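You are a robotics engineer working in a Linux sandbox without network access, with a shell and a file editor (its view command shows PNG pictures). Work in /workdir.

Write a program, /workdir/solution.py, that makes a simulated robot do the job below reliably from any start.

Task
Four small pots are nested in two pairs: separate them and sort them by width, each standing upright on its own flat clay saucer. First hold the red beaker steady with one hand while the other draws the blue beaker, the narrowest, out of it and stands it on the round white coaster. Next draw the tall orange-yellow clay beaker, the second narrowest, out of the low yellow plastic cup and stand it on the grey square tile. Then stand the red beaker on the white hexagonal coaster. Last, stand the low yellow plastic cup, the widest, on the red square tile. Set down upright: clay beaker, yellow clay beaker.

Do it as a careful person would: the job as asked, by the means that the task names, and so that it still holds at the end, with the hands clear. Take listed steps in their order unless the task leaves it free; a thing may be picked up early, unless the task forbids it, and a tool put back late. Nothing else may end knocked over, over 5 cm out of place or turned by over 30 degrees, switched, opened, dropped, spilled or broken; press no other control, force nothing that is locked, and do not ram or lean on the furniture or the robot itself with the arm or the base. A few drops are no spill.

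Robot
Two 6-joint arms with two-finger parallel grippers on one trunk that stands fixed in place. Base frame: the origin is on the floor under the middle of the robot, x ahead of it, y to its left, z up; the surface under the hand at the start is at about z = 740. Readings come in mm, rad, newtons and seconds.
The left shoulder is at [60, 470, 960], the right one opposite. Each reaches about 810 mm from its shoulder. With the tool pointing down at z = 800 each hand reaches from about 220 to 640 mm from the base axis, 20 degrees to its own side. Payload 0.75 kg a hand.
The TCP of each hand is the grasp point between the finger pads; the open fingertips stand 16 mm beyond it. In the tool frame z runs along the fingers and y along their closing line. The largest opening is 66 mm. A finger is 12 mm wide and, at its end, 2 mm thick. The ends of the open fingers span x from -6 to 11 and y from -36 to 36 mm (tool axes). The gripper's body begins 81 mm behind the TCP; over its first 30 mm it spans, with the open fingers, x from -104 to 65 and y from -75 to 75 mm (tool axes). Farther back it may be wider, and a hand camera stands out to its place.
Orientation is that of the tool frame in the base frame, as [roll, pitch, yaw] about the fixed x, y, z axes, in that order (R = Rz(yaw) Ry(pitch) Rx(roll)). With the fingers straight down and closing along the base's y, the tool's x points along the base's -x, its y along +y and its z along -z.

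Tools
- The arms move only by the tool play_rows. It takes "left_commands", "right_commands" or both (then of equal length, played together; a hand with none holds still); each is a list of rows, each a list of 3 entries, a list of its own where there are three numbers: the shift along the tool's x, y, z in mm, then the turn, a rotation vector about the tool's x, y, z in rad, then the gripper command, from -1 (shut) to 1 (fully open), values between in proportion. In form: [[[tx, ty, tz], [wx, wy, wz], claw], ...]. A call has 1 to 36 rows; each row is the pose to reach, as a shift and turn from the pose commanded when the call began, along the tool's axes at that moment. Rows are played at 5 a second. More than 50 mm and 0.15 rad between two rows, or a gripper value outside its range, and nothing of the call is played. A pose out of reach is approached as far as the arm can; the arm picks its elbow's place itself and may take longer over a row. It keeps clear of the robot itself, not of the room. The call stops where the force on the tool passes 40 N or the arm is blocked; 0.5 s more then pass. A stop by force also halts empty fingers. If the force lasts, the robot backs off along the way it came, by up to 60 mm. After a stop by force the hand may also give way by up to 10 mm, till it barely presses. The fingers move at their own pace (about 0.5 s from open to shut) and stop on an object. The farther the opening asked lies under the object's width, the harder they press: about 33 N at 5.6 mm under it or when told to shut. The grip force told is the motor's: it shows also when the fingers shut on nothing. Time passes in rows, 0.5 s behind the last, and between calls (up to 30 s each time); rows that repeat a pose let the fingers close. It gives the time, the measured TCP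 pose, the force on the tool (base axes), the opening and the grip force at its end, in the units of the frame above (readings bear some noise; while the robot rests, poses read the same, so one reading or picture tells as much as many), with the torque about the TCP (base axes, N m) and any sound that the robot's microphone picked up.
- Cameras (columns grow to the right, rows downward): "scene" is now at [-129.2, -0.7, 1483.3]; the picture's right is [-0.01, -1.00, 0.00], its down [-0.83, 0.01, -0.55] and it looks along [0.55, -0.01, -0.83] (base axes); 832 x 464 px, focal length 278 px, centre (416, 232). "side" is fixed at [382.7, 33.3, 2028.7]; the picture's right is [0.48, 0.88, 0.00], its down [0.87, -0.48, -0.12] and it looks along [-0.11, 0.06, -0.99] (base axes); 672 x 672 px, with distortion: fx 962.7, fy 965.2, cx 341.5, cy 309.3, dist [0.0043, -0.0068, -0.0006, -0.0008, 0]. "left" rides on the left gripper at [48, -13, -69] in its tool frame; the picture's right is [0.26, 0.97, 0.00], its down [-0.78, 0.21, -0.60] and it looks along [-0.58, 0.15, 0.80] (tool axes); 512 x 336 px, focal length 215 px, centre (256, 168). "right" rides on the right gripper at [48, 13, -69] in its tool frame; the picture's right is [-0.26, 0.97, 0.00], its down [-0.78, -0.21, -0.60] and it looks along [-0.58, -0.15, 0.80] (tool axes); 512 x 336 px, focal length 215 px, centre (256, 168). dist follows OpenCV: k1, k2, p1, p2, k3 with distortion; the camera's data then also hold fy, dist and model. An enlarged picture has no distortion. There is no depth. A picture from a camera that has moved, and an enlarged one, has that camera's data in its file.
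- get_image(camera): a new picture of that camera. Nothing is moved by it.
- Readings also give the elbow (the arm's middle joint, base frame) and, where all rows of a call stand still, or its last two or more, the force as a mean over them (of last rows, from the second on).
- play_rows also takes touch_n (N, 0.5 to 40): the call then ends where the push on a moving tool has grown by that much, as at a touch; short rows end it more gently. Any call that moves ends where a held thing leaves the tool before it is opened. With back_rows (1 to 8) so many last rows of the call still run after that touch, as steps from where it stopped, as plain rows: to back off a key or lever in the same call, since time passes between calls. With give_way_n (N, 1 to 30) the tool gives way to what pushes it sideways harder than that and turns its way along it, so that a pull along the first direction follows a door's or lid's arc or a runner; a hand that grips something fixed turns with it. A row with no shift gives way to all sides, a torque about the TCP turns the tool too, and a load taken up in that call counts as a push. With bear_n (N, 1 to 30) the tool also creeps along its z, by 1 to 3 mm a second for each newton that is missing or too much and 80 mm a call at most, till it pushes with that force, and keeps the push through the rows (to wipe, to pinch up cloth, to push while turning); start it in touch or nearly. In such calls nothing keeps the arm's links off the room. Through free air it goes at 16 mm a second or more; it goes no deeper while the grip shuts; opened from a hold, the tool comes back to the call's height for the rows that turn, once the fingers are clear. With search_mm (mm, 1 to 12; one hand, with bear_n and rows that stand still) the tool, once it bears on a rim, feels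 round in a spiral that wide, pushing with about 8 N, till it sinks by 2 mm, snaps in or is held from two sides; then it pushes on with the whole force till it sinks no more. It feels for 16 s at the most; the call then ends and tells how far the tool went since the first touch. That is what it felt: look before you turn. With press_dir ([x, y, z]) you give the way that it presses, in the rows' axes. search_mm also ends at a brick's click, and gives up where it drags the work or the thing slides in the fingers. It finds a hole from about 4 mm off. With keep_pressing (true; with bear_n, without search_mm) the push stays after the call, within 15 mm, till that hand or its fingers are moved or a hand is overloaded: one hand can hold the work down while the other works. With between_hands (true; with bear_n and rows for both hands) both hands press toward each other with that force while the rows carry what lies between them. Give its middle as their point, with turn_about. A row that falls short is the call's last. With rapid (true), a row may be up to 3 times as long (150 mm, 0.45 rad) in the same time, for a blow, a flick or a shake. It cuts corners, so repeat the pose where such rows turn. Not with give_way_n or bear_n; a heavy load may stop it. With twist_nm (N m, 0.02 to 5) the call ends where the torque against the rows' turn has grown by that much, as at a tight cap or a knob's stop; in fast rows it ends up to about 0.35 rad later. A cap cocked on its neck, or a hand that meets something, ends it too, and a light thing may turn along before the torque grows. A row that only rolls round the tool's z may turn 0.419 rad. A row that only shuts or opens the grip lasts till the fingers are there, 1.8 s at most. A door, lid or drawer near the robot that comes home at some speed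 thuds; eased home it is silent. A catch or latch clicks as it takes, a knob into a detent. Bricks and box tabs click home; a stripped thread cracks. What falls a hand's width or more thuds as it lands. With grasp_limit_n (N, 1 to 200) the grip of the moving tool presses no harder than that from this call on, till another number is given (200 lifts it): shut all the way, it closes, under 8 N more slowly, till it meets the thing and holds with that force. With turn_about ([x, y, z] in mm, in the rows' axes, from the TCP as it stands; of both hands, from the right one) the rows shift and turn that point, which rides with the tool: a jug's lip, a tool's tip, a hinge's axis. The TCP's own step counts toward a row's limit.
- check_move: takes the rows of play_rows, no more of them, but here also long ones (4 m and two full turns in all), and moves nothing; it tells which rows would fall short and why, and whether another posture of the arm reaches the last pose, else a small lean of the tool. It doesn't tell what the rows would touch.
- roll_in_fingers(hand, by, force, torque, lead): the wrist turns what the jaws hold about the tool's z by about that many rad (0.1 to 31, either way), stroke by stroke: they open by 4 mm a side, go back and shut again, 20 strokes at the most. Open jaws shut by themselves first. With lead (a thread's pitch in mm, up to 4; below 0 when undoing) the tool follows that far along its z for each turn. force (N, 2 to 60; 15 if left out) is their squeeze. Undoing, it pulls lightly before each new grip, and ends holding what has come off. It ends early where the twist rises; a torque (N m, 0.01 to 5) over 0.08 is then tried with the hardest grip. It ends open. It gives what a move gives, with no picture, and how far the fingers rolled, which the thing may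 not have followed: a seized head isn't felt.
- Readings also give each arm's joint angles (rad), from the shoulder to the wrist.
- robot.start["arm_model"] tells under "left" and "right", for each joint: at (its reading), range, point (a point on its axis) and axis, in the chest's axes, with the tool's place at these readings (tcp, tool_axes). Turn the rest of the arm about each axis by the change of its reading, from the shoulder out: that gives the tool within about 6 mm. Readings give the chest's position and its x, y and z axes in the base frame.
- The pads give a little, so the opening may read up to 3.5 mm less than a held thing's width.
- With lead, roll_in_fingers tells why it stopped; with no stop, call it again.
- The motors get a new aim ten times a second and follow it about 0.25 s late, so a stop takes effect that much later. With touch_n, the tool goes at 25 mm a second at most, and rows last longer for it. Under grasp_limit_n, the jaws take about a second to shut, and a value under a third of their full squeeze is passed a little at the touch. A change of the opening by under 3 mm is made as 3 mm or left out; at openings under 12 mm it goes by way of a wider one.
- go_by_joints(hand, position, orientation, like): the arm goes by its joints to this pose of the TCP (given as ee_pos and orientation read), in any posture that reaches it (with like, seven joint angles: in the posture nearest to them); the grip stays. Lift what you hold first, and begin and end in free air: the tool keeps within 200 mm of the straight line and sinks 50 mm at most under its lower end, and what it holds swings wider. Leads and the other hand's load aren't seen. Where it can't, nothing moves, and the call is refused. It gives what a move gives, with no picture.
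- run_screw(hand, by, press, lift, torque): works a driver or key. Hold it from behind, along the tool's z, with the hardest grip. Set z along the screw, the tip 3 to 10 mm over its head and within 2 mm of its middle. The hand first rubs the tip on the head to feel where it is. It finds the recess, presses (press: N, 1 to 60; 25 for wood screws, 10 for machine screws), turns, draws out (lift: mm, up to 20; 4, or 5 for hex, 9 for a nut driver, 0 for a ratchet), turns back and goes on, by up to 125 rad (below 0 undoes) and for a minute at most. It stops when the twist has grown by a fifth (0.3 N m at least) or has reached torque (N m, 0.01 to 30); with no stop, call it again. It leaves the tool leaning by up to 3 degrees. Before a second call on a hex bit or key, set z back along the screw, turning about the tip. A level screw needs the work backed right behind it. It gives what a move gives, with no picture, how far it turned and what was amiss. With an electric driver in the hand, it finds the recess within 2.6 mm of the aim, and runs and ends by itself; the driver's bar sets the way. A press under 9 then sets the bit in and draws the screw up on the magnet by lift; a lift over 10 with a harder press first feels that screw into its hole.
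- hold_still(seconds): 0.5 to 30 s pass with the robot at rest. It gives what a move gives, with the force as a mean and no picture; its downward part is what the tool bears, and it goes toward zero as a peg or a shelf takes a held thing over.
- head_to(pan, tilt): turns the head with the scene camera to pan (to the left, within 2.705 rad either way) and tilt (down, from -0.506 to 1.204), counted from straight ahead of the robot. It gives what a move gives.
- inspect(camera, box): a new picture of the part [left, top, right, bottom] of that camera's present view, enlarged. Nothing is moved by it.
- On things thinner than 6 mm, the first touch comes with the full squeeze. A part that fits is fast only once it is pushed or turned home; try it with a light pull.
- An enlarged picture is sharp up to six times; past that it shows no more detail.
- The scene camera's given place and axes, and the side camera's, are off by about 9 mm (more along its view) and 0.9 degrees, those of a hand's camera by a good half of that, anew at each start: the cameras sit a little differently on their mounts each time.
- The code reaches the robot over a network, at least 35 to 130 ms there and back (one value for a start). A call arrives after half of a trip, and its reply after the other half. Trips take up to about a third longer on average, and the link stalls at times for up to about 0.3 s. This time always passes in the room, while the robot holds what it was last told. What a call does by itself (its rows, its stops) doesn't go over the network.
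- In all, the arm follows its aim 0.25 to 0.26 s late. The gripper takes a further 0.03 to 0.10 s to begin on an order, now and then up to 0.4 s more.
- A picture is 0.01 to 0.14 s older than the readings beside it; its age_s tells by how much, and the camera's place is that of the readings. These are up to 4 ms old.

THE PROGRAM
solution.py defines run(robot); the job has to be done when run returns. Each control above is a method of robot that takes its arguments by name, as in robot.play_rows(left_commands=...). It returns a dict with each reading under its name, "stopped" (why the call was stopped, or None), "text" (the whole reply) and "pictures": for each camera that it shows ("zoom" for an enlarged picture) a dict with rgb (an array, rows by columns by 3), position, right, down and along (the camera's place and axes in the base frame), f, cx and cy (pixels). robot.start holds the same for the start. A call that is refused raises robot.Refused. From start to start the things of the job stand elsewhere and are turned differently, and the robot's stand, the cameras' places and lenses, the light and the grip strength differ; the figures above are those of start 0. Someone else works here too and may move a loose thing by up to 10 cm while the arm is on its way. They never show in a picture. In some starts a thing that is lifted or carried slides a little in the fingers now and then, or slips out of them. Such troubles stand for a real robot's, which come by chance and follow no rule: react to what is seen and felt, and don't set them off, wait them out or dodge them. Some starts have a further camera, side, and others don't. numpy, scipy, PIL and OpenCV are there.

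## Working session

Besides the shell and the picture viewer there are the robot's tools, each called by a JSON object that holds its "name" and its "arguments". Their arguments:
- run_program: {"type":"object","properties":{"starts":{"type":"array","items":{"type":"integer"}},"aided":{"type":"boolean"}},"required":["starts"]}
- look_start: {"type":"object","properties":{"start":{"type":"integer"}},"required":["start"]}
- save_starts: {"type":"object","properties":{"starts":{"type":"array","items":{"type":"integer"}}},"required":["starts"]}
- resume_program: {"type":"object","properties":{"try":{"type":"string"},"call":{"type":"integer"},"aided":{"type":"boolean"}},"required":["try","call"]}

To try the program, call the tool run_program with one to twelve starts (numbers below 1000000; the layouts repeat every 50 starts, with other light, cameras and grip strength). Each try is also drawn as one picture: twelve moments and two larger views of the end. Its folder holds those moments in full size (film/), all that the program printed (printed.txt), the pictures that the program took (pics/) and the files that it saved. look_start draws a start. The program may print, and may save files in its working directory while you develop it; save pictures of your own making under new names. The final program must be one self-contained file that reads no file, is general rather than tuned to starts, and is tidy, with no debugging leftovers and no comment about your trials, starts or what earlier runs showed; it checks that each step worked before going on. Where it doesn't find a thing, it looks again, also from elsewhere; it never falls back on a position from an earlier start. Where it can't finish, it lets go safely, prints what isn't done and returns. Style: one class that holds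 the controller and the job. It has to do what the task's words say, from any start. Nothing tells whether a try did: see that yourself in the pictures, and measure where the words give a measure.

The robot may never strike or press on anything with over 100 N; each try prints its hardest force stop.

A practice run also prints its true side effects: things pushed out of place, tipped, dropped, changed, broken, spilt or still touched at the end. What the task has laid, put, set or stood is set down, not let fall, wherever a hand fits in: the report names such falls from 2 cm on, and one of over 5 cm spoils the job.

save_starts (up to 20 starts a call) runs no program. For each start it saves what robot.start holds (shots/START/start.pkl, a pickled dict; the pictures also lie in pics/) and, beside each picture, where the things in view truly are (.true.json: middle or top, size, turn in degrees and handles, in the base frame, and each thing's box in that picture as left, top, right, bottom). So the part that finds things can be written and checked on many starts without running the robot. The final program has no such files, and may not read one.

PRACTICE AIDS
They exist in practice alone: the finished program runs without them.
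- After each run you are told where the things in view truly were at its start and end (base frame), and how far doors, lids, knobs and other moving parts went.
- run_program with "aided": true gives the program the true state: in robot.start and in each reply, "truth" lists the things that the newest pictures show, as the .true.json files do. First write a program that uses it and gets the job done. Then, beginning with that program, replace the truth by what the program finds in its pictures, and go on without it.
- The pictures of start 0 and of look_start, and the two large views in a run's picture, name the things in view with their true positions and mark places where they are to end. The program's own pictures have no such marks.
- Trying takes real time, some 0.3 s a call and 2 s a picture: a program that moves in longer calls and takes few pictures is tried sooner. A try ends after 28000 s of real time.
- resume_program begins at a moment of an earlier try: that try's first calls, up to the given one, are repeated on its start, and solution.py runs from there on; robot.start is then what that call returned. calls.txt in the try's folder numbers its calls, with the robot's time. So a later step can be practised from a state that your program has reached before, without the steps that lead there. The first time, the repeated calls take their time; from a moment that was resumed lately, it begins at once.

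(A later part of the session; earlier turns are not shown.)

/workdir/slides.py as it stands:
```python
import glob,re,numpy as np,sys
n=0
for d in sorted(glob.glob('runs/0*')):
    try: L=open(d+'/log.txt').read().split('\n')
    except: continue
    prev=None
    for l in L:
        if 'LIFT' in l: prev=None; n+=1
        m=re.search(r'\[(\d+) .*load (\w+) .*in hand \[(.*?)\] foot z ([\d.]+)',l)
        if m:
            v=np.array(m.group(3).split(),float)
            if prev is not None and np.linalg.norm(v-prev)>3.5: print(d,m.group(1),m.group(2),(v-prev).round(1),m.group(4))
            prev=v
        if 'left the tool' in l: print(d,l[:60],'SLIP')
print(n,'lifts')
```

{"name": "run_program", "arguments": {"starts": [28,29,30,31,32,33,34,35,36,37,38,39], "aided": true}}

```text
start 28: the program ran to its end; ended at 335 s after 235 calls; force stops 0; side effects: none; picture: runs/013_start28/film.png
truly, at the start (base frame, mm): red clay beaker middle [319.0, 140.0, 767.0], turned -90.0 degrees; blue clay beaker middle [320.0, 139.0, 781.0], turned -90.0 degrees; round clay coaster middle [332.0, 265.0, 743.0], turned 100.0 degrees; yellow clay beaker middle [320.0, -60.0, 775.0], turned -90.0 degrees; damp clay tile middle [472.0, -107.0, 743.0], turned -93.0 degrees; hexagonal clay coaster middle [418.0, 155.0, 743.0], turned 17.0 degrees; yellow slip cup middle [320.0, -60.0, 756.0], turned -90.0 degrees; red clay ornament middle [465.0, -13.0, 743.0], turned 165.0 degrees; wheel speed dial middle [595.0, 280.0, 794.0], turned to 0.0 degrees (shut 0.0, open 120.0); dry clay vase middle [555.0, -20.0, 780.0], turned -90.0 degrees; damp clay cup middle [640.0, 135.0, 774.0], turned -90.0 degrees; ware board middle [595.0, 55.0, 744.0], turned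 -90.0 degrees
truly, at the end (base frame, mm): red clay beaker middle [418.0, 153.0, 773.0], turned -90.0 degrees; blue clay beaker middle [332.0, 264.0, 782.0], turned -121.0 degrees; round clay coaster middle [332.0, 265.0, 743.0], turned 100.0 degrees; yellow clay beaker middle [472.0, -106.0, 778.0], turned -88.0 degrees; damp clay tile middle [472.0, -107.0, 743.0], turned -93.0 degrees; hexagonal clay coaster middle [418.0, 155.0, 743.0], turned 17.0 degrees; yellow slip cup middle [466.0, -15.0, 763.0], turned -80.0 degrees; red clay ornament middle [465.0, -13.0, 743.0], turned 165.0 degrees; kitchen scale tare button middle [534.0, 435.0, 759.0], slid to -0.0 (shut 0.0, open 2.0); wheel speed dial middle [595.0, 280.0, 794.0], turned to 0.0 degrees (shut 0.0, open 120.0); lump of soft clay middle [570.0, -266.0, 766.0]; kitchen scale middle [620.0, 490.0, 749.0], turned -90.0 degrees; canvas board middle [595.0, -270.0, 746.0], turned -90.0 degrees; sanding sponge middle [592.0, -628.0, 753.0]; wheel head middle [700.0, 280.0, 838.0], turned to 0.0 degrees (shut 0.0, open 180.0); mini pottery wheel middle [670.0, 280.0, 787.0], turned -90.0 degrees
truly, parts that move: wheel speed dial turns from 0 (shut) to 120 (open) degrees: 0 at the start, 0 to 0 on the way, 0 at the end; wheel head turns from 0 (shut) to 180 (open) degrees: 0 at the start, 0 to 0 on the way, 0 at the end; kitchen scale tare button slides from 0 (shut) to 2 (open) mm: -0 at the start, -0 to -0 on the way, -0 at the end; top drawer slides from 0 (shut) to 304 (open) mm: 0 at the start, 0 to 0 on the way, 0 at the end

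start 29: the program ran to its end; ended at 453 s after 306 calls; force stops 0; side effects: none; picture: runs/013_start29/film.png
truly, at the start (base frame, mm): red clay beaker middle [269.0, 140.0, 767.0], turned -90.0 degrees; blue clay beaker middle [270.0, 140.0, 781.0], turned -90.0 degrees; round clay coaster middle [447.0, 316.0, 743.0], turned -12.0 degrees; yellow clay beaker middle [270.0, -60.0, 775.0], turned -90.0 degrees; damp clay tile middle [344.0, -246.0, 743.0], turned 28.0 degrees; hexagonal clay coaster middle [380.0, 155.0, 743.0], turned -151.0 degrees; yellow slip cup middle [270.0, -60.0, 756.0], turned -90.0 degrees; red clay ornament middle [400.0, 38.0, 743.0], turned -10.0 degrees; dry clay vase middle [505.0, -20.0, 780.0], turned -90.0 degrees; lump of soft clay middle [520.0, -265.0, 766.0]; ware board middle [545.0, 55.0, 744.0], turned -90.0 degrees; wheel speed dial middle [545.0, 280.0, 794.0], turned to 0.0 degrees (shut 0.0, open 120.0); unpainted clay star middle [598.0, -26.0, 752.0], turned -90.0 degrees; canvas board middle [545.0, -270.0, 746.0], turned -90.0 degrees; damp clay bowl middle [592.0, 50.0, 762.0], turned -90.0 degrees; wheel head middle [650.0, 280.0, 838.0], turned to 0.0 degrees (shut 0.0, open 180.0)
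truly, at the end (base frame, mm): red clay beaker middle [376.0, 159.0, 773.0], turned -69.0 degrees; blue clay beaker middle [445.0, 315.0, 782.0], turned -60.0 degrees; round clay coaster middle [447.0, 316.0, 743.0], turned -12.0 degrees; yellow clay beaker middle [345.0, -244.0, 778.0], turned -100.0 degrees; damp clay tile middle [344.0, -246.0, 743.0], turned 28.0 degrees; hexagonal clay coaster middle [380.0, 155.0, 743.0], turned -151.0 degrees; yellow slip cup middle [399.0, 38.0, 763.0], turned -127.0 degrees; red clay ornament middle [400.0, 38.0, 743.0], turned -10.0 degrees; kitchen scale tare button middle [484.0, 435.0, 759.0], slid to -0.0 (shut 0.0, open 2.0); lump of soft clay middle [520.0, -265.0, 766.0]; wheel speed dial middle [545.0, 280.0, 794.0], turned to 0.0 degrees (shut 0.0, open 120.0); kitchen scale middle [570.0, 490.0, 749.0], turned -90.0 degrees; canvas board middle [545.0, -270.0, 746.0], turned -90.0 degrees; sanding sponge middle [543.0, -627.0, 753.0]; clay roller middle [605.0, -270.0, 765.0], turned -90.0 degrees; wheel head middle [650.0, 280.0, 838.0], turned to 0.0 degrees (shut 0.0, open 180.0)
truly, parts that move: wheel speed dial turns from 0 (shut) to 120 (open) degrees: 0 at the start, 0 to 0 on the way, 0 at the end; wheel head turns from 0 (shut) to 180 (open) degrees: 0 at the start, 0 to 0 on the way, 0 at the end; kitchen scale tare button slides from 0 (shut) to 2 (open) mm: -0 at the start, -0 to -0 on the way, -0 at the end
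topped: stopped in row 9 (left hand): the held thing left the tool; the commanded pose is now the measured one

start 30: the program ran to its end; ended at 385 s after 277 calls; force stops 0; side effects: none; picture: runs/013_start30/film.png
truly, at the start (base frame, mm): red clay beaker middle [269.0, 140.0, 767.0], turned -90.0 degrees; blue clay beaker middle [270.0, 139.0, 781.0], turned -90.0 degrees; round clay coaster middle [283.0, 226.0, 743.0], turned -95.0 degrees; yellow clay beaker middle [270.0, -60.0, 775.0], turned -90.0 degrees; damp clay tile middle [285.0, -202.0, 743.0], turned 94.0 degrees; hexagonal clay coaster middle [410.0, 133.0, 743.0], turned 157.0 degrees; yellow slip cup middle [270.0, -60.0, 756.0], turned -90.0 degrees; red clay ornament middle [369.0, -24.0, 743.0], turned 4.0 degrees; dry clay vase middle [505.0, -20.0, 780.0], turned -90.0 degrees; wheel speed dial middle [545.0, 280.0, 794.0], turned to 0.0 degrees (shut 0.0, open 120.0); lump of soft clay middle [520.0, -266.0, 766.0]; wheel head middle [650.0, 280.0, 838.0], turned to 0.0 degrees (shut 0.0, open 180.0); ware board middle [545.0, 55.0, 744.0], turned -90.0 degrees; damp clay cup middle [590.0, 135.0, 774.0], turned -90.0 degrees; unpainted clay star middle [598.0, -26.0, 752.0], turned -90.0 degrees; kitchen scale tare button middle [484.0, 435.0, 759.0], slid to -0.0 (shut 0.0, open 2.0)
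truly, at the end (base frame, mm): red clay beaker middle [409.0, 134.0, 773.0], turned -90.0 degrees; blue clay beaker middle [332.0, 236.0, 782.0], turned -137.0 degrees; round clay coaster middle [335.0, 234.0, 743.0], turned -96.0 degrees; yellow clay beaker middle [286.0, -201.0, 778.0], turned -101.0 degrees; damp clay tile middle [285.0, -202.0, 743.0], turned 94.0 degrees; hexagonal clay coaster middle [410.0, 133.0, 743.0], turned 157.0 degrees; yellow slip cup middle [372.0, -25.0, 763.0], turned -40.0 degrees; red clay ornament middle [369.0, -24.0, 743.0], turned 4.0 degrees; kitchen scale tare button middle [484.0, 435.0, 759.0], slid to -0.0 (shut 0.0, open 2.0); wheel speed dial middle [545.0, 280.0, 794.0], turned to 0.0 degrees (shut 0.0, open 120.0); lump of soft clay middle [520.0, -266.0, 766.0]; kitchen scale middle [570.0, 490.0, 749.0], turned -90.0 degrees; canvas board middle [545.0, -270.0, 746.0], turned -90.0 degrees; sanding sponge middle [542.0, -628.0, 753.0]; wheel head middle [650.0, 280.0, 838.0], turned to 0.0 degrees (shut 0.0, open 180.0); clay roller middle [605.0, -270.0, 765.0], turned -90.0 degrees
truly, parts that move: wheel speed dial turns from 0 (shut) to 120 (open) degrees: 0 at the start, 0 to 0 on the way, 0 at the end; wheel head turns from 0 (shut) to 180 (open) degrees: 0 at the start, 0 to 0 on the way, 0 at the end; kitchen scale tare button slides from 0 (shut) to 2 (open) mm: -0 at the start, -0 to -0 on the way, -0 at the end; top drawer slides from 0 (shut) to 304 (open) mm: 0 at the start, 0 to 0 on the way, 0 at the end
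the round white coaster is no longer where it was

start 31: the program ran to its end; ended at 331 s after 233 calls; force stops 0; side effects: none; picture: runs/013_start31/film.png
truly, at the start (base frame, mm): red clay beaker middle [319.0, 140.0, 767.0], turned -90.0 degrees; blue clay beaker middle [320.0, 140.0, 781.0], turned -90.0 degrees; round clay coaster middle [389.0, 303.0, 743.0], turned -91.0 degrees; yellow clay beaker middle [320.0, -60.0, 775.0], turned -90.0 degrees; damp clay tile middle [325.0, -159.0, 743.0], turned -18.0 degrees; hexagonal clay coaster middle [466.0, 112.0, 743.0], turned 109.0 degrees; yellow slip cup middle [320.0, -60.0, 756.0], turned -90.0 degrees; red clay ornament middle [287.0, 49.0, 743.0], turned -140.0 degrees; dry clay vase middle [555.0, -20.0, 780.0], turned -90.0 degrees; ware board middle [595.0, 55.0, 744.0], turned -90.0 degrees; lump of soft clay middle [570.0, -265.0, 766.0]; unpainted clay star middle [648.0, -26.0, 752.0], turned -90.0 degrees; damp clay bowl middle [642.0, 50.0, 762.0], turned -90.0 degrees; wheel speed dial middle [595.0, 280.0, 794.0], turned to 0.0 degrees (shut 0.0, open 120.0); canvas board middle [595.0, -270.0, 746.0], turned -90.0 degrees; damp clay cup middle [640.0, 135.0, 774.0], turned -90.0 degrees
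truly, at the end (base frame, mm): red clay beaker middle [465.0, 114.0, 773.0], turned -99.0 degrees; blue clay beaker middle [389.0, 303.0, 782.0], turned -110.0 degrees; round clay coaster middle [389.0, 303.0, 743.0], turned -91.0 degrees; yellow clay beaker middle [324.0, -159.0, 778.0], turned -101.0 degrees; damp clay tile middle [325.0, -159.0, 743.0], turned -18.0 degrees; hexagonal clay coaster middle [466.0, 112.0, 743.0], turned 109.0 degrees; yellow slip cup middle [286.0, 49.0, 763.0], turned -90.0 degrees; red clay ornament middle [287.0, 49.0, 743.0], turned -140.0 degrees; kitchen scale tare button middle [534.0, 435.0, 759.0], slid to -0.0 (shut 0.0, open 2.0); wheel speed dial middle [595.0, 280.0, 794.0], turned to 0.0 degrees (shut 0.0, open 120.0); lump of soft clay middle [570.0, -265.0, 766.0]; kitchen scale middle [620.0, 490.0, 749.0], turned -90.0 degrees; canvas board middle [595.0, -270.0, 746.0], turned -90.0 degrees; sanding sponge middle [593.0, -627.0, 753.0]; clay roller middle [655.0, -270.0, 765.0], turned -90.0 degrees; wheel head middle [700.0, 280.0, 838.0], turned to 0.0 degrees (shut 0.0, open 180.0)
truly, parts that move: wheel speed dial turns from 0 (shut) to 120 (open) degrees: 0 at the start, 0 to 0 on the way, 0 at the end; kitchen scale tare button slides from 0 (shut) to 2 (open) mm: -0 at the start, -0 to -0 on the way, -0 at the end; wheel head turns from 0 (shut) to 180 (open) degrees: 0 at the start, 0 to 0 on the way, 0 at the end; top drawer slides from 0 (shut) to 304 (open) mm: 0 at the start, 0 to 0 on the way, 0 at the end

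start 32: the program ran to its end; ended at 313 s after 226 calls; force stops 0; side effects: none; picture: runs/013_start32/film.png
truly, at the start (base frame, mm): red clay beaker middle [319.0, 190.0, 767.0], turned -90.0 degrees; blue clay beaker middle [320.0, 189.0, 781.0], turned -90.0 degrees; round clay coaster middle [487.0, 332.0, 743.0], turned -89.0 degrees; yellow clay beaker middle [320.0, -10.0, 775.0], turned -90.0 degrees; damp clay tile middle [374.0, -206.0, 743.0], turned -10.0 degrees; hexagonal clay coaster middle [455.0, 172.0, 743.0], turned -98.0 degrees; yellow slip cup middle [320.0, -10.0, 756.0], turned -90.0 degrees; red clay ornament middle [277.0, 66.0, 743.0], turned -89.0 degrees; wheel speed dial middle [595.0, 330.0, 794.0], turned to 0.0 degrees (shut 0.0, open 120.0); dry clay vase middle [555.0, 30.0, 780.0], turned -90.0 degrees; kitchen scale tare button middle [534.0, 485.0, 759.0], slid to -0.0 (shut 0.0, open 2.0); damp clay cup middle [640.0, 185.0, 774.0], turned -90.0 degrees; wheel head middle [700.0, 330.0, 838.0], turned to 0.0 degrees (shut 0.0, open 180.0); ware board middle [595.0, 105.0, 744.0], turned -90.0 degrees; mini pottery wheel middle [670.0, 330.0, 787.0], turned -90.0 degrees; lump of soft clay middle [570.0, -216.0, 766.0]
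truly, at the end (base frame, mm): red clay beaker middle [454.0, 171.0, 773.0], turned -103.0 degrees; blue clay beaker middle [486.0, 331.0, 782.0], turned -48.0 degrees; round clay coaster middle [487.0, 332.0, 743.0], turned -89.0 degrees; yellow clay beaker middle [373.0, -205.0, 778.0], turned -101.0 degrees; damp clay tile middle [374.0, -206.0, 743.0], turned -10.0 degrees; hexagonal clay coaster middle [455.0, 172.0, 743.0], turned -98.0 degrees; yellow slip cup middle [277.0, 67.0, 763.0], turned -90.0 degrees; red clay ornament middle [277.0, 66.0, 743.0], turned -89.0 degrees; kitchen scale tare button middle [534.0, 485.0, 759.0], slid to -0.0 (shut 0.0, open 2.0); wheel speed dial middle [595.0, 330.0, 794.0], turned to 0.0 degrees (shut 0.0, open 120.0); sanding sponge middle [592.0, -578.0, 753.0]; kitchen scale middle [620.0, 540.0, 749.0], turned -90.0 degrees; lump of soft clay middle [570.0, -216.0, 766.0]; wheel head middle [700.0, 330.0, 838.0], turned to 0.0 degrees (shut 0.0, open 180.0); mini pottery wheel middle [670.0, 330.0, 787.0], turned -90.0 degrees; canvas board middle [595.0, -220.0, 746.0], turned -90.0 degrees
truly, parts that move: wheel speed dial turns from 0 (shut) to 120 (open) degrees: 0 at the start, 0 to 0 on the way, 0 at the end; kitchen scale tare button slides from 0 (shut) to 2 (open) mm: -0 at the start, -0 to -0 on the way, -0 at the end; wheel head turns from 0 (shut) to 180 (open) degrees: 0 at the start, 0 to 0 on the way, 0 at the end; top drawer slides from 0 (shut) to 304 (open) mm: 0 at the start, 0 to 0 on the way, 0 at the end

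start 33: the program ran to its end; ended at 529 s after 372 calls; force stops 0; side effects: none; picture: runs/013_start33/film.png
truly, at the start (base frame, mm): red clay beaker middle [319.0, 140.0, 767.0], turned -90.0 degrees; blue clay beaker middle [320.0, 139.0, 781.0], turned -90.0 degrees; round clay coaster middle [485.0, 242.0, 743.0], turned -53.0 degrees; yellow clay beaker middle [320.0, -60.0, 775.0], turned -90.0 degrees; damp clay tile middle [449.0, -263.0, 743.0], turned -124.0 degrees; hexagonal clay coaster middle [448.0, 82.0, 743.0], turned 86.0 degrees; yellow slip cup middle [320.0, -60.0, 756.0], turned -90.0 degrees; red clay ornament middle [379.0, -148.0, 743.0], turned 131.0 degrees; lump of soft clay middle [570.0, -266.0, 766.0]; canvas board middle [595.0, -270.0, 746.0], turned -90.0 degrees; dry clay vase middle [555.0, -20.0, 780.0], turned -90.0 degrees; clay roller middle [655.0, -270.0, 765.0], turned -90.0 degrees; unpainted clay star middle [648.0, -26.0, 752.0], turned -90.0 degrees; ware board middle [595.0, 55.0, 744.0], turned -90.0 degrees; damp clay bowl middle [642.0, 50.0, 762.0], turned -90.0 degrees; wheel speed dial middle [595.0, 280.0, 794.0], turned to 0.0 degrees (shut 0.0, open 120.0)
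truly, at the end (base frame, mm): red clay beaker middle [445.0, 84.0, 773.0], turned -99.0 degrees; blue clay beaker middle [484.0, 243.0, 782.0], turned -66.0 degrees; round clay coaster middle [485.0, 242.0, 743.0], turned -53.0 degrees; yellow clay beaker middle [455.0, -261.0, 778.0], turned -120.0 degrees; damp clay tile middle [449.0, -263.0, 743.0], turned -124.0 degrees; hexagonal clay coaster middle [448.0, 82.0, 743.0], turned 86.0 degrees; yellow slip cup middle [379.0, -148.0, 763.0], turned -111.0 degrees; red clay ornament middle [379.0, -148.0, 743.0], turned 131.0 degrees; kitchen scale tare button middle [534.0, 435.0, 759.0], slid to -0.0 (shut 0.0, open 2.0); wheel speed dial middle [595.0, 280.0, 794.0], turned to 0.0 degrees (shut 0.0, open 120.0); lump of soft clay middle [570.0, -266.0, 766.0]; kitchen scale middle [620.0, 490.0, 749.0], turned -90.0 degrees; canvas board middle [595.0, -270.0, 746.0], turned -90.0 degrees; sanding sponge middle [592.0, -628.0, 753.0]; wheel head middle [700.0, 280.0, 838.0], turned to 0.0 degrees (shut 0.0, open 180.0); clay roller middle [655.0, -270.0, 765.0], turned -90.0 degrees
truly, parts that move: wheel speed dial turns from 0 (shut) to 120 (open) degrees: 0 at the start, 0 to 0 on the way, 0 at the end; kitchen scale tare button slides from 0 (shut) to 2 (open) mm: -0 at the start, -0 to -0 on the way, -0 at the end; wheel head turns from 0 (shut) to 180 (open) degrees: 0 at the start, 0 to 0 on the way, 0 at the end; top drawer slides from 0 (shut) to 304 (open) mm: 0 at the start, 0 to 0 on the way, 0 at the end
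topped: stopped in row 8 (left hand): the held thing left the tool; the commanded pose is now the measured one
topped: stopped in row 8 (left hand): the held thing left the tool; the commanded pose is now the measured one

start 34: the program ran to its end; ended at 335 s after 242 calls; force stops 0; side effects: none; picture: runs/013_start34/film.png
truly, at the start (base frame, mm): red clay beaker middle [369.0, 140.0, 767.0], turned -90.0 degrees; blue clay beaker middle [370.0, 140.0, 781.0], turned -90.0 degrees; round clay coaster middle [377.0, 268.0, 743.0], turned -96.0 degrees; yellow clay beaker middle [370.0, -60.0, 775.0], turned -90.0 degrees; damp clay tile middle [443.0, -242.0, 743.0], turned -4.0 degrees; hexagonal clay coaster middle [489.0, 192.0, 743.0], turned 166.0 degrees; yellow slip cup middle [370.0, -60.0, 756.0], turned -90.0 degrees; red clay ornament middle [500.0, -2.0, 743.0], turned -113.0 degrees; dry clay vase middle [605.0, -20.0, 780.0], turned -90.0 degrees; wheel speed dial middle [645.0, 280.0, 794.0], turned to 0.0 degrees (shut 0.0, open 120.0); lump of soft clay middle [620.0, -265.0, 766.0]; kitchen scale tare button middle [584.0, 435.0, 759.0], slid to -0.0 (shut 0.0, open 2.0)
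truly, at the end (base frame, mm): red clay beaker middle [490.0, 192.0, 773.0], turned -80.0 degrees; blue clay beaker middle [376.0, 266.0, 782.0], turned -89.0 degrees; round clay coaster middle [377.0, 268.0, 743.0], turned -96.0 degrees; yellow clay beaker middle [444.0, -241.0, 778.0], turned -121.0 degrees; damp clay tile middle [443.0, -242.0, 743.0], turned -4.0 degrees; hexagonal clay coaster middle [489.0, 192.0, 743.0], turned 166.0 degrees; yellow slip cup middle [500.0, -3.0, 763.0], turned -80.0 degrees; red clay ornament middle [500.0, -2.0, 743.0], turned -113.0 degrees; kitchen scale tare button middle [584.0, 435.0, 759.0], slid to -0.0 (shut 0.0, open 2.0); wheel speed dial middle [645.0, 280.0, 794.0], turned to 0.0 degrees (shut 0.0, open 120.0); lump of soft clay middle [620.0, -265.0, 766.0]; kitchen scale middle [670.0, 490.0, 749.0], turned -90.0 degrees; canvas board middle [645.0, -270.0, 746.0], turned -90.0 degrees; sanding sponge middle [643.0, -627.0, 753.0]
truly, parts that move: wheel speed dial turns from 0 (shut) to 120 (open) degrees: 0 at the start, 0 to 0 on the way, 0 at the end; kitchen scale tare button slides from 0 (shut) to 2 (open) mm: -0 at the start, -0 to -0 on the way, -0 at the end; wheel head turns from 0 (shut) to 180 (open) degrees: 0 at the start, 0 to 0 on the way, 0 at the end; top drawer slides from 0 (shut) to 304 (open) mm: 0 at the start, 0 to 0 on the way, 0 at the end

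start 35: the program ran to its end; ended at 320 s after 227 calls; force stops 0; side effects: none; picture: runs/013_start35/film.png
truly, at the start (base frame, mm): red clay beaker middle [319.0, 140.0, 767.0], turned -90.0 degrees; blue clay beaker middle [320.0, 140.0, 781.0], turned -90.0 degrees; round clay coaster middle [468.0, 302.0, 743.0], turned 115.0 degrees; yellow clay beaker middle [320.0, -60.0, 775.0], turned -90.0 degrees; damp clay tile middle [355.0, -215.0, 743.0], turned -122.0 degrees; hexagonal clay coaster middle [442.0, 99.0, 743.0], turned -111.0 degrees; yellow slip cup middle [320.0, -60.0, 756.0], turned -90.0 degrees; red clay ornament middle [447.0, -44.0, 743.0], turned 112.0 degrees; dry clay vase middle [555.0, -20.0, 780.0], turned -90.0 degrees; lump of soft clay middle [570.0, -265.0, 766.0]; canvas board middle [595.0, -270.0, 746.0], turned -90.0 degrees; wheel speed dial middle [595.0, 280.0, 794.0], turned to 0.0 degrees (shut 0.0, open 120.0); ware board middle [595.0, 55.0, 744.0], turned -90.0 degrees; unpainted clay star middle [648.0, -26.0, 752.0], turned -90.0 degrees; clay roller middle [655.0, -270.0, 765.0], turned -90.0 degrees; damp clay bowl middle [642.0, 50.0, 762.0], turned -90.0 degrees
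truly, at the end (base frame, mm): red clay beaker middle [440.0, 100.0, 773.0], turned -90.0 degrees; blue clay beaker middle [468.0, 300.0, 782.0], turned -71.0 degrees; round clay coaster middle [468.0, 302.0, 743.0], turned 115.0 degrees; yellow clay beaker middle [357.0, -212.0, 778.0], turned -100.0 degrees; damp clay tile middle [355.0, -215.0, 743.0], turned -122.0 degrees; hexagonal clay coaster middle [442.0, 99.0, 743.0], turned -111.0 degrees; yellow slip cup middle [449.0, -43.0, 763.0], turned -100.0 degrees; red clay ornament middle [447.0, -44.0, 743.0], turned 112.0 degrees; kitchen scale tare button middle [534.0, 435.0, 759.0], slid to -0.0 (shut 0.0, open 2.0); wheel speed dial middle [595.0, 280.0, 794.0], turned to 0.0 degrees (shut 0.0, open 120.0); lump of soft clay middle [570.0, -265.0, 766.0]; kitchen scale middle [620.0, 490.0, 749.0], turned -90.0 degrees; canvas board middle [595.0, -270.0, 746.0], turned -90.0 degrees; sanding sponge middle [593.0, -627.0, 753.0]; wheel head middle [700.0, 280.0, 838.0], turned to 0.0 degrees (shut 0.0, open 180.0); clay roller middle [655.0, -270.0, 765.0], turned -90.0 degrees
truly, parts that move: wheel speed dial turns from 0 (shut) to 120 (open) degrees: 0 at the start, 0 to 0 on the way, 0 at the end; wheel head turns from 0 (shut) to 180 (open) degrees: 0 at the start, 0 to 0 on the way, 0 at the end; kitchen scale tare button slides from 0 (shut) to 2 (open) mm: -0 at the start, -0 to -0 on the way, -0 at the end; top drawer slides from 0 (shut) to 304 (open) mm: 0 at the start, 0 to 0 on the way, 0 at the end

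start 36: the program ran to its end; ended at 585 s after 258 calls; force stops 0; side effects: finished yellow tipped; finished yellow was dropped, not set down; picture: runs/013_start36/film.png
truly, at the start (base frame, mm): red clay beaker middle [319.0, 90.0, 767.0], turned -90.0 degrees; blue clay beaker middle [320.0, 90.0, 781.0], turned -90.0 degrees; round clay coaster middle [337.0, 232.0, 743.0], turned -22.0 degrees; yellow clay beaker middle [320.0, -110.0, 775.0], turned -90.0 degrees; damp clay tile middle [310.0, -218.0, 743.0], turned 175.0 degrees; hexagonal clay coaster middle [435.0, -20.0, 743.0], turned -8.0 degrees; yellow slip cup middle [320.0, -110.0, 756.0], turned -90.0 degrees; red clay ornament middle [303.0, -19.0, 743.0], turned 82.0 degrees; dry clay vase middle [555.0, -70.0, 780.0], turned -90.0 degrees; wheel speed dial middle [595.0, 230.0, 794.0], turned to 0.0 degrees (shut 0.0, open 120.0); ware board middle [595.0, 5.0, 744.0], turned -90.0 degrees; damp clay cup middle [640.0, 85.0, 774.0], turned -90.0 degrees; lump of soft clay middle [570.0, -315.0, 766.0]; damp clay bowl middle [642.0, 0.0, 762.0], turned -90.0 degrees; wheel head middle [700.0, 230.0, 838.0], turned to 0.0 degrees (shut 0.0, open 180.0); kitchen scale tare button middle [534.0, 385.0, 759.0], slid to -0.0 (shut 0.0, open 2.0)
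truly, at the end (base frame, mm): red clay beaker middle [320.0, 91.0, 767.0], turned -90.0 degrees; blue clay beaker middle [339.0, 232.0, 782.0], turned -121.0 degrees; round clay coaster middle [337.0, 232.0, 743.0], turned -22.0 degrees; yellow clay beaker middle [152.0, -113.0, 70.0], turned 147.0 degrees; damp clay tile middle [310.0, -219.0, 743.0], turned 175.0 degrees; hexagonal clay coaster middle [435.0, -20.0, 743.0], turned -8.0 degrees; yellow slip cup middle [324.0, -74.0, 756.0], turned -102.0 degrees; red clay ornament middle [303.0, -14.0, 743.0], turned 87.0 degrees; kitchen scale tare button middle [534.0, 385.0, 759.0], slid to -0.0 (shut 0.0, open 2.0); lump of soft clay middle [570.0, -315.0, 766.0]; kitchen scale middle [620.0, 440.0, 749.0], turned -90.0 degrees; canvas board middle [595.0, -320.0, 746.0], turned -90.0 degrees; wheel speed dial middle [595.0, 230.0, 794.0], turned to 0.0 degrees (shut 0.0, open 120.0); clay roller middle [655.0, -320.0, 765.0], turned -90.0 degrees; sanding sponge middle [593.0, -677.0, 753.0]
truly, parts that move: wheel speed dial turns from 0 (shut) to 120 (open) degrees: 0 at the start, 0 to 0 on the way, 0 at the end; wheel head turns from 0 (shut) to 180 (open) degrees: 0 at the start, 0 to 0 on the way, 0 at the end; kitchen scale tare button slides from 0 (shut) to 2 (open) mm: -0 at the start, -0 to -0 on the way, -0 at the end; top drawer slides from 0 (shut) to 304 (open) mm: 0 at the start, 0 to 0 on the way, 0 at the end
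opped: stopped in row 7 (right hand): the held thing left the tool; the commanded pose is now the measured one
could not find the orange-yellow clay beaker
could not find the orange-yellow clay beaker
could not find the orange-yellow clay beaker
could not find the orange-yellow clay beaker
could not find the orange-yellow clay beaker
Not done: the orange-yellow clay beaker is not on the grey square tile.
Not done: the red beaker is not on the white hexagonal coaster.
Not done: the yellow plastic cup is not on the red square tile.

start 37: the program ran to its end; ended at 369 s after 245 calls; force stops 0; side effects: none; picture: runs/013_start37/film.png
truly, at the start (base frame, mm): red clay beaker middle [269.0, 140.0, 767.0], turned -90.0 degrees; blue clay beaker middle [270.0, 139.0, 781.0], turned -90.0 degrees; round clay coaster middle [420.0, 237.0, 743.0], turned 148.0 degrees; yellow clay beaker middle [270.0, -60.0, 775.0], turned -90.0 degrees; damp clay tile middle [329.0, -220.0, 743.0], turned -65.0 degrees; hexagonal clay coaster middle [359.0, 82.0, 743.0], turned -15.0 degrees; yellow slip cup middle [270.0, -60.0, 756.0], turned -90.0 degrees; red clay ornament middle [399.0, -18.0, 743.0], turned 155.0 degrees; dry clay vase middle [505.0, -20.0, 780.0], turned -90.0 degrees; lump of soft clay middle [520.0, -266.0, 766.0]; canvas board middle [545.0, -270.0, 746.0], turned -90.0 degrees; unpainted clay star middle [598.0, -26.0, 752.0], turned -90.0 degrees; ware board middle [545.0, 55.0, 744.0], turned -90.0 degrees; clay roller middle [605.0, -270.0, 765.0], turned -90.0 degrees; damp clay bowl middle [592.0, 50.0, 762.0], turned -90.0 degrees; wheel speed dial middle [545.0, 280.0, 794.0], turned to 0.0 degrees (shut 0.0, open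 120.0)
truly, at the end (base frame, mm): red clay beaker middle [359.0, 84.0, 773.0], turned -60.0 degrees; blue clay beaker middle [414.0, 234.0, 782.0], turned -10.0 degrees; round clay coaster middle [420.0, 237.0, 743.0], turned 148.0 degrees; yellow clay beaker middle [329.0, -218.0, 778.0], turned -101.0 degrees; damp clay tile middle [329.0, -220.0, 743.0], turned -65.0 degrees; hexagonal clay coaster middle [359.0, 82.0, 743.0], turned -15.0 degrees; yellow slip cup middle [399.0, -16.0, 763.0], turned -170.0 degrees; red clay ornament middle [399.0, -18.0, 743.0], turned 155.0 degrees; kitchen scale tare button middle [484.0, 435.0, 759.0], slid to -0.0 (shut 0.0, open 2.0); lump of soft clay middle [520.0, -266.0, 766.0]; wheel speed dial middle [545.0, 280.0, 794.0], turned to 0.0 degrees (shut 0.0, open 120.0); kitchen scale middle [570.0, 490.0, 749.0], turned -90.0 degrees; canvas board middle [545.0, -270.0, 746.0], turned -90.0 degrees; sanding sponge middle [542.0, -628.0, 753.0]; clay roller middle [605.0, -270.0, 765.0], turned -90.0 degrees; wheel head middle [650.0, 280.0, 838.0], turned to 0.0 degrees (shut 0.0, open 180.0)
truly, parts that move: wheel speed dial turns from 0 (shut) to 120 (open) degrees: 0 at the start, 0 to 0 on the way, 0 at the end; wheel head turns from 0 (shut) to 180 (open) degrees: 0 at the start, 0 to 0 on the way, 0 at the end; kitchen scale tare button slides from 0 (shut) to 2 (open) mm: -0 at the start, -0 to -0 on the way, -0 at the end

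start 38: the program ran to its end; ended at 331 s after 240 calls; force stops 0; side effects: none; picture: runs/013_start38/film.png
truly, at the start (base frame, mm): red clay beaker middle [369.0, 140.0, 767.0], turned -90.0 degrees; blue clay beaker middle [370.0, 139.0, 781.0], turned -90.0 degrees; round clay coaster middle [438.0, 261.0, 743.0], turned -124.0 degrees; yellow clay beaker middle [370.0, -60.0, 775.0], turned -90.0 degrees; damp clay tile middle [330.0, -166.0, 743.0], turned 122.0 degrees; hexagonal clay coaster middle [498.0, 151.0, 743.0], turned 79.0 degrees; yellow slip cup middle [370.0, -60.0, 756.0], turned -90.0 degrees; red clay ornament middle [510.0, 27.0, 743.0], turned 4.0 degrees; wheel speed dial middle [645.0, 280.0, 794.0], turned to 0.0 degrees (shut 0.0, open 120.0); dry clay vase middle [605.0, -20.0, 780.0], turned -90.0 degrees
truly, at the end (base frame, mm): red clay beaker middle [498.0, 150.0, 773.0], turned -96.0 degrees; blue clay beaker middle [438.0, 260.0, 782.0], turned -50.0 degrees; round clay coaster middle [438.0, 261.0, 743.0], turned -124.0 degrees; yellow clay beaker middle [330.0, -164.0, 778.0], turned -100.0 degrees; damp clay tile middle [330.0, -166.0, 743.0], turned 122.0 degrees; hexagonal clay coaster middle [498.0, 151.0, 743.0], turned 80.0 degrees; yellow slip cup middle [514.0, 25.0, 763.0], turned -71.0 degrees; red clay ornament middle [510.0, 27.0, 743.0], turned 4.0 degrees; kitchen scale tare button middle [584.0, 435.0, 759.0], slid to -0.0 (shut 0.0, open 2.0); wheel speed dial middle [645.0, 280.0, 794.0], turned to 0.0 degrees (shut 0.0, open 120.0); lump of soft clay middle [620.0, -266.0, 766.0]; kitchen scale middle [670.0, 490.0, 749.0], turned -90.0 degrees; canvas board middle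 [645.0, -270.0, 746.0], turned -90.0 degrees; sanding sponge middle [642.0, -628.0, 753.0]
truly, parts that move: wheel speed dial turns from 0 (shut) to 120 (open) degrees: 0 at the start, 0 to 0 on the way, 0 at the end; kitchen scale tare button slides from 0 (shut) to 2 (open) mm: -0 at the start, -0 to -0 on the way, -0 at the end; wheel head turns from 0 (shut) to 180 (open) degrees: 0 at the start, 0 to 0 on the way, 0 at the end; top drawer slides from 0 (shut) to 304 (open) mm: 0 at the start, 0 to 0 on the way, 0 at the end
the red beaker is no longer where it was

start 39: the program ran to its end; ended at 368 s after 254 calls; force stops 0; side effects: none; picture: runs/013_start39/film.png
truly, at the start (base frame, mm): red clay beaker middle [369.0, 90.0, 767.0], turned -90.0 degrees; blue clay beaker middle [370.0, 89.0, 781.0], turned -90.0 degrees; round clay coaster middle [369.0, 190.0, 743.0], turned 85.0 degrees; yellow clay beaker middle [370.0, -110.0, 775.0], turned -90.0 degrees; damp clay tile middle [390.0, -255.0, 743.0], turned 29.0 degrees; hexagonal clay coaster middle [504.0, 17.0, 743.0], turned 66.0 degrees; yellow slip cup middle [370.0, -110.0, 756.0], turned -90.0 degrees; red clay ornament middle [489.0, -131.0, 743.0], turned -128.0 degrees; wheel speed dial middle [645.0, 230.0, 794.0], turned to 0.0 degrees (shut 0.0, open 120.0); kitchen scale tare button middle [584.0, 385.0, 759.0], slid to -0.0 (shut 0.0, open 2.0); damp clay cup middle [690.0, 85.0, 774.0], turned -90.0 degrees; dry clay vase middle [605.0, -70.0, 780.0], turned -90.0 degrees; ware board middle [645.0, 5.0, 744.0], turned -90.0 degrees; wheel head middle [750.0, 230.0, 838.0], turned to 0.0 degrees (shut 0.0, open 180.0); mini pottery wheel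 middle [720.0, 230.0, 787.0], turned -90.0 degrees; damp clay bowl middle [692.0, 0.0, 762.0], turned -90.0 degrees
truly, at the end (base frame, mm): red clay beaker middle [499.0, 17.0, 773.0], turned -80.0 degrees; blue clay beaker middle [367.0, 190.0, 782.0], turned -119.0 degrees; round clay coaster middle [369.0, 190.0, 743.0], turned 85.0 degrees; yellow clay beaker middle [391.0, -253.0, 778.0], turned -101.0 degrees; damp clay tile middle [390.0, -255.0, 743.0], turned 29.0 degrees; hexagonal clay coaster middle [504.0, 17.0, 743.0], turned 66.0 degrees; yellow slip cup middle [494.0, -130.0, 763.0], turned -80.0 degrees; red clay ornament middle [490.0, -131.0, 743.0], turned -128.0 degrees; kitchen scale tare button middle [584.0, 385.0, 759.0], slid to -0.0 (shut 0.0, open 2.0); lump of soft clay middle [620.0, -316.0, 766.0]; canvas board middle [645.0, -320.0, 746.0], turned -90.0 degrees; kitchen scale middle [670.0, 440.0, 749.0], turned -90.0 degrees; wheel speed dial middle [645.0, 230.0, 794.0], turned to 0.0 degrees (shut 0.0, open 120.0)
truly, parts that move: wheel speed dial turns from 0 (shut) to 120 (open) degrees: 0 at the start, 0 to 0 on the way, 0 at the end; kitchen scale tare button slides from 0 (shut) to 2 (open) mm: -0 at the start, -0 to -0 on the way, -0 at the end; wheel head turns from 0 (shut) to 180 (open) degrees: 0 at the start, 0 to 0 on the way, 0 at the end; top drawer slides from 0 (shut) to 304 (open) mm: 0 at the start, 0 to 0 on the way, 0 at the end
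the red beaker is no longer where it was
```

```bash
cd /workdir; python3 summ.py 013 | cut -c1-140; python3 slides.py | grep -E '013|lifts'
```

```text
013_start28 235 off 1 1 2 2 nomatch 4 sup [0.67 0.72] settle6 1
013_start29 306 off 2 2 6 1 nomatch 11 sup [0.58 0.61] settle6 1
      79:STOP stopped in row 9 (left hand): the held thing left the tool; the comman
      [79 133s] PRINT the left arm was stopped: stopped in row 9 (left hand): the held thing left the tool; the commanded pose
013_start30 277 off 4 1 1 3 nomatch 9 sup [0.76 0.78] settle6 0
      53:round moved [52.  8.  0.]
      [87 143s] PRINT the round white coaster is no longer where it was
013_start31 233 off 0 1 2 1 nomatch 1 sup [0.7 0.7] settle6 0
013_start32 226 off 1 1 1 1 nomatch 4 sup [0.77 0.78] settle6 0
013_start33 372 off 1 6 4 0 nomatch 7 sup [0.7  0.71] settle6 3
      81:STOP stopped in row 8 (left hand): the held thing left the tool; the comman
      146:STOP stopped in row 8 (left hand): the held thing left the tool; the comman
      [81 131s] PRINT the left arm was stopped: stopped in row 8 (left hand): the held thing left the tool; the commanded pose
      [146 225s] PRINT the left arm was stopped: stopped in row 8 (left hand): the held thing left the tool; the commanded pos
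013_start34 242 off 2 1 1 1 nomatch 1 sup [0.68 0.7 ] settle6 1
013_start35 227 off 2 4 2 2 nomatch 4 sup [0.72 0.77] settle6 0
013_start36 258 off 2 190(t90) 160 64 nomatch 1 sup [0.71 0.76] settle6 0
      116:STOP stopped in row 7 (right hand): the held thing left the tool; the comma
      116:orange tilt 89
      [116 189s] PRINT the right arm was stopped: stopped in row 7 (right hand): the held thing left the tool; the commanded p
      [146 274s] PRINT could not find the orange-yellow clay beaker
      [174 352s] PRINT could not find the orange-yellow clay beaker
      [202 430s] PRINT could not find the orange-yellow clay beaker
      [230 508s] PRINT could not find the orange-yellow clay beaker
      [258 585s] PRINT could not find the orange-yellow clay beaker
      [258 585s] PRINT Not done: the orange-yellow clay beaker is not on the grey square tile.
      [258 585s] PRINT Not done: the red beaker is not on the white hexagonal coaster.
      [258 585s] PRINT Not done: the yellow plastic cup is not on the red square tile.
013_start37 245 off 7 2 2 2 nomatch 13 sup [0.65 0.69] settle6 0
      79:blue tilt 25
013_start38 240 off 1 2 1 4 nomatch 1 sup [0.7  0.73] settle6 0
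      134:red moved [54.  0.  0.]
      [137 206s] PRINT the red beaker is no longer where it was
013_start39 254 off 2 2 5 4 nomatch 4 sup [0.6  0.61] settle6 2
      155:red moved [-44. -84.   0.]
      [159 245s] PRINT the red beaker is no longer where it was
runs/013_start28 127 orange [-0.5  3.  12.8] 778.2
runs/013_start29 [79 133s] PRINT the left arm was stopped: stopped in row 9 ( SLIP
runs/013_start33 [81 131s] PRINT the left arm was stopped: stopped in row 8 ( SLIP
runs/013_start33 [146 225s] PRINT the left arm was stopped: stopped in row 8  SLIP
runs/013_start36 [116 189s] PRINT the right arm was stopped: stopped in row 7 SLIP
runs/013_start37 78 blue [ 1.6 -2.6  2. ] 809.6
182 lifts
```

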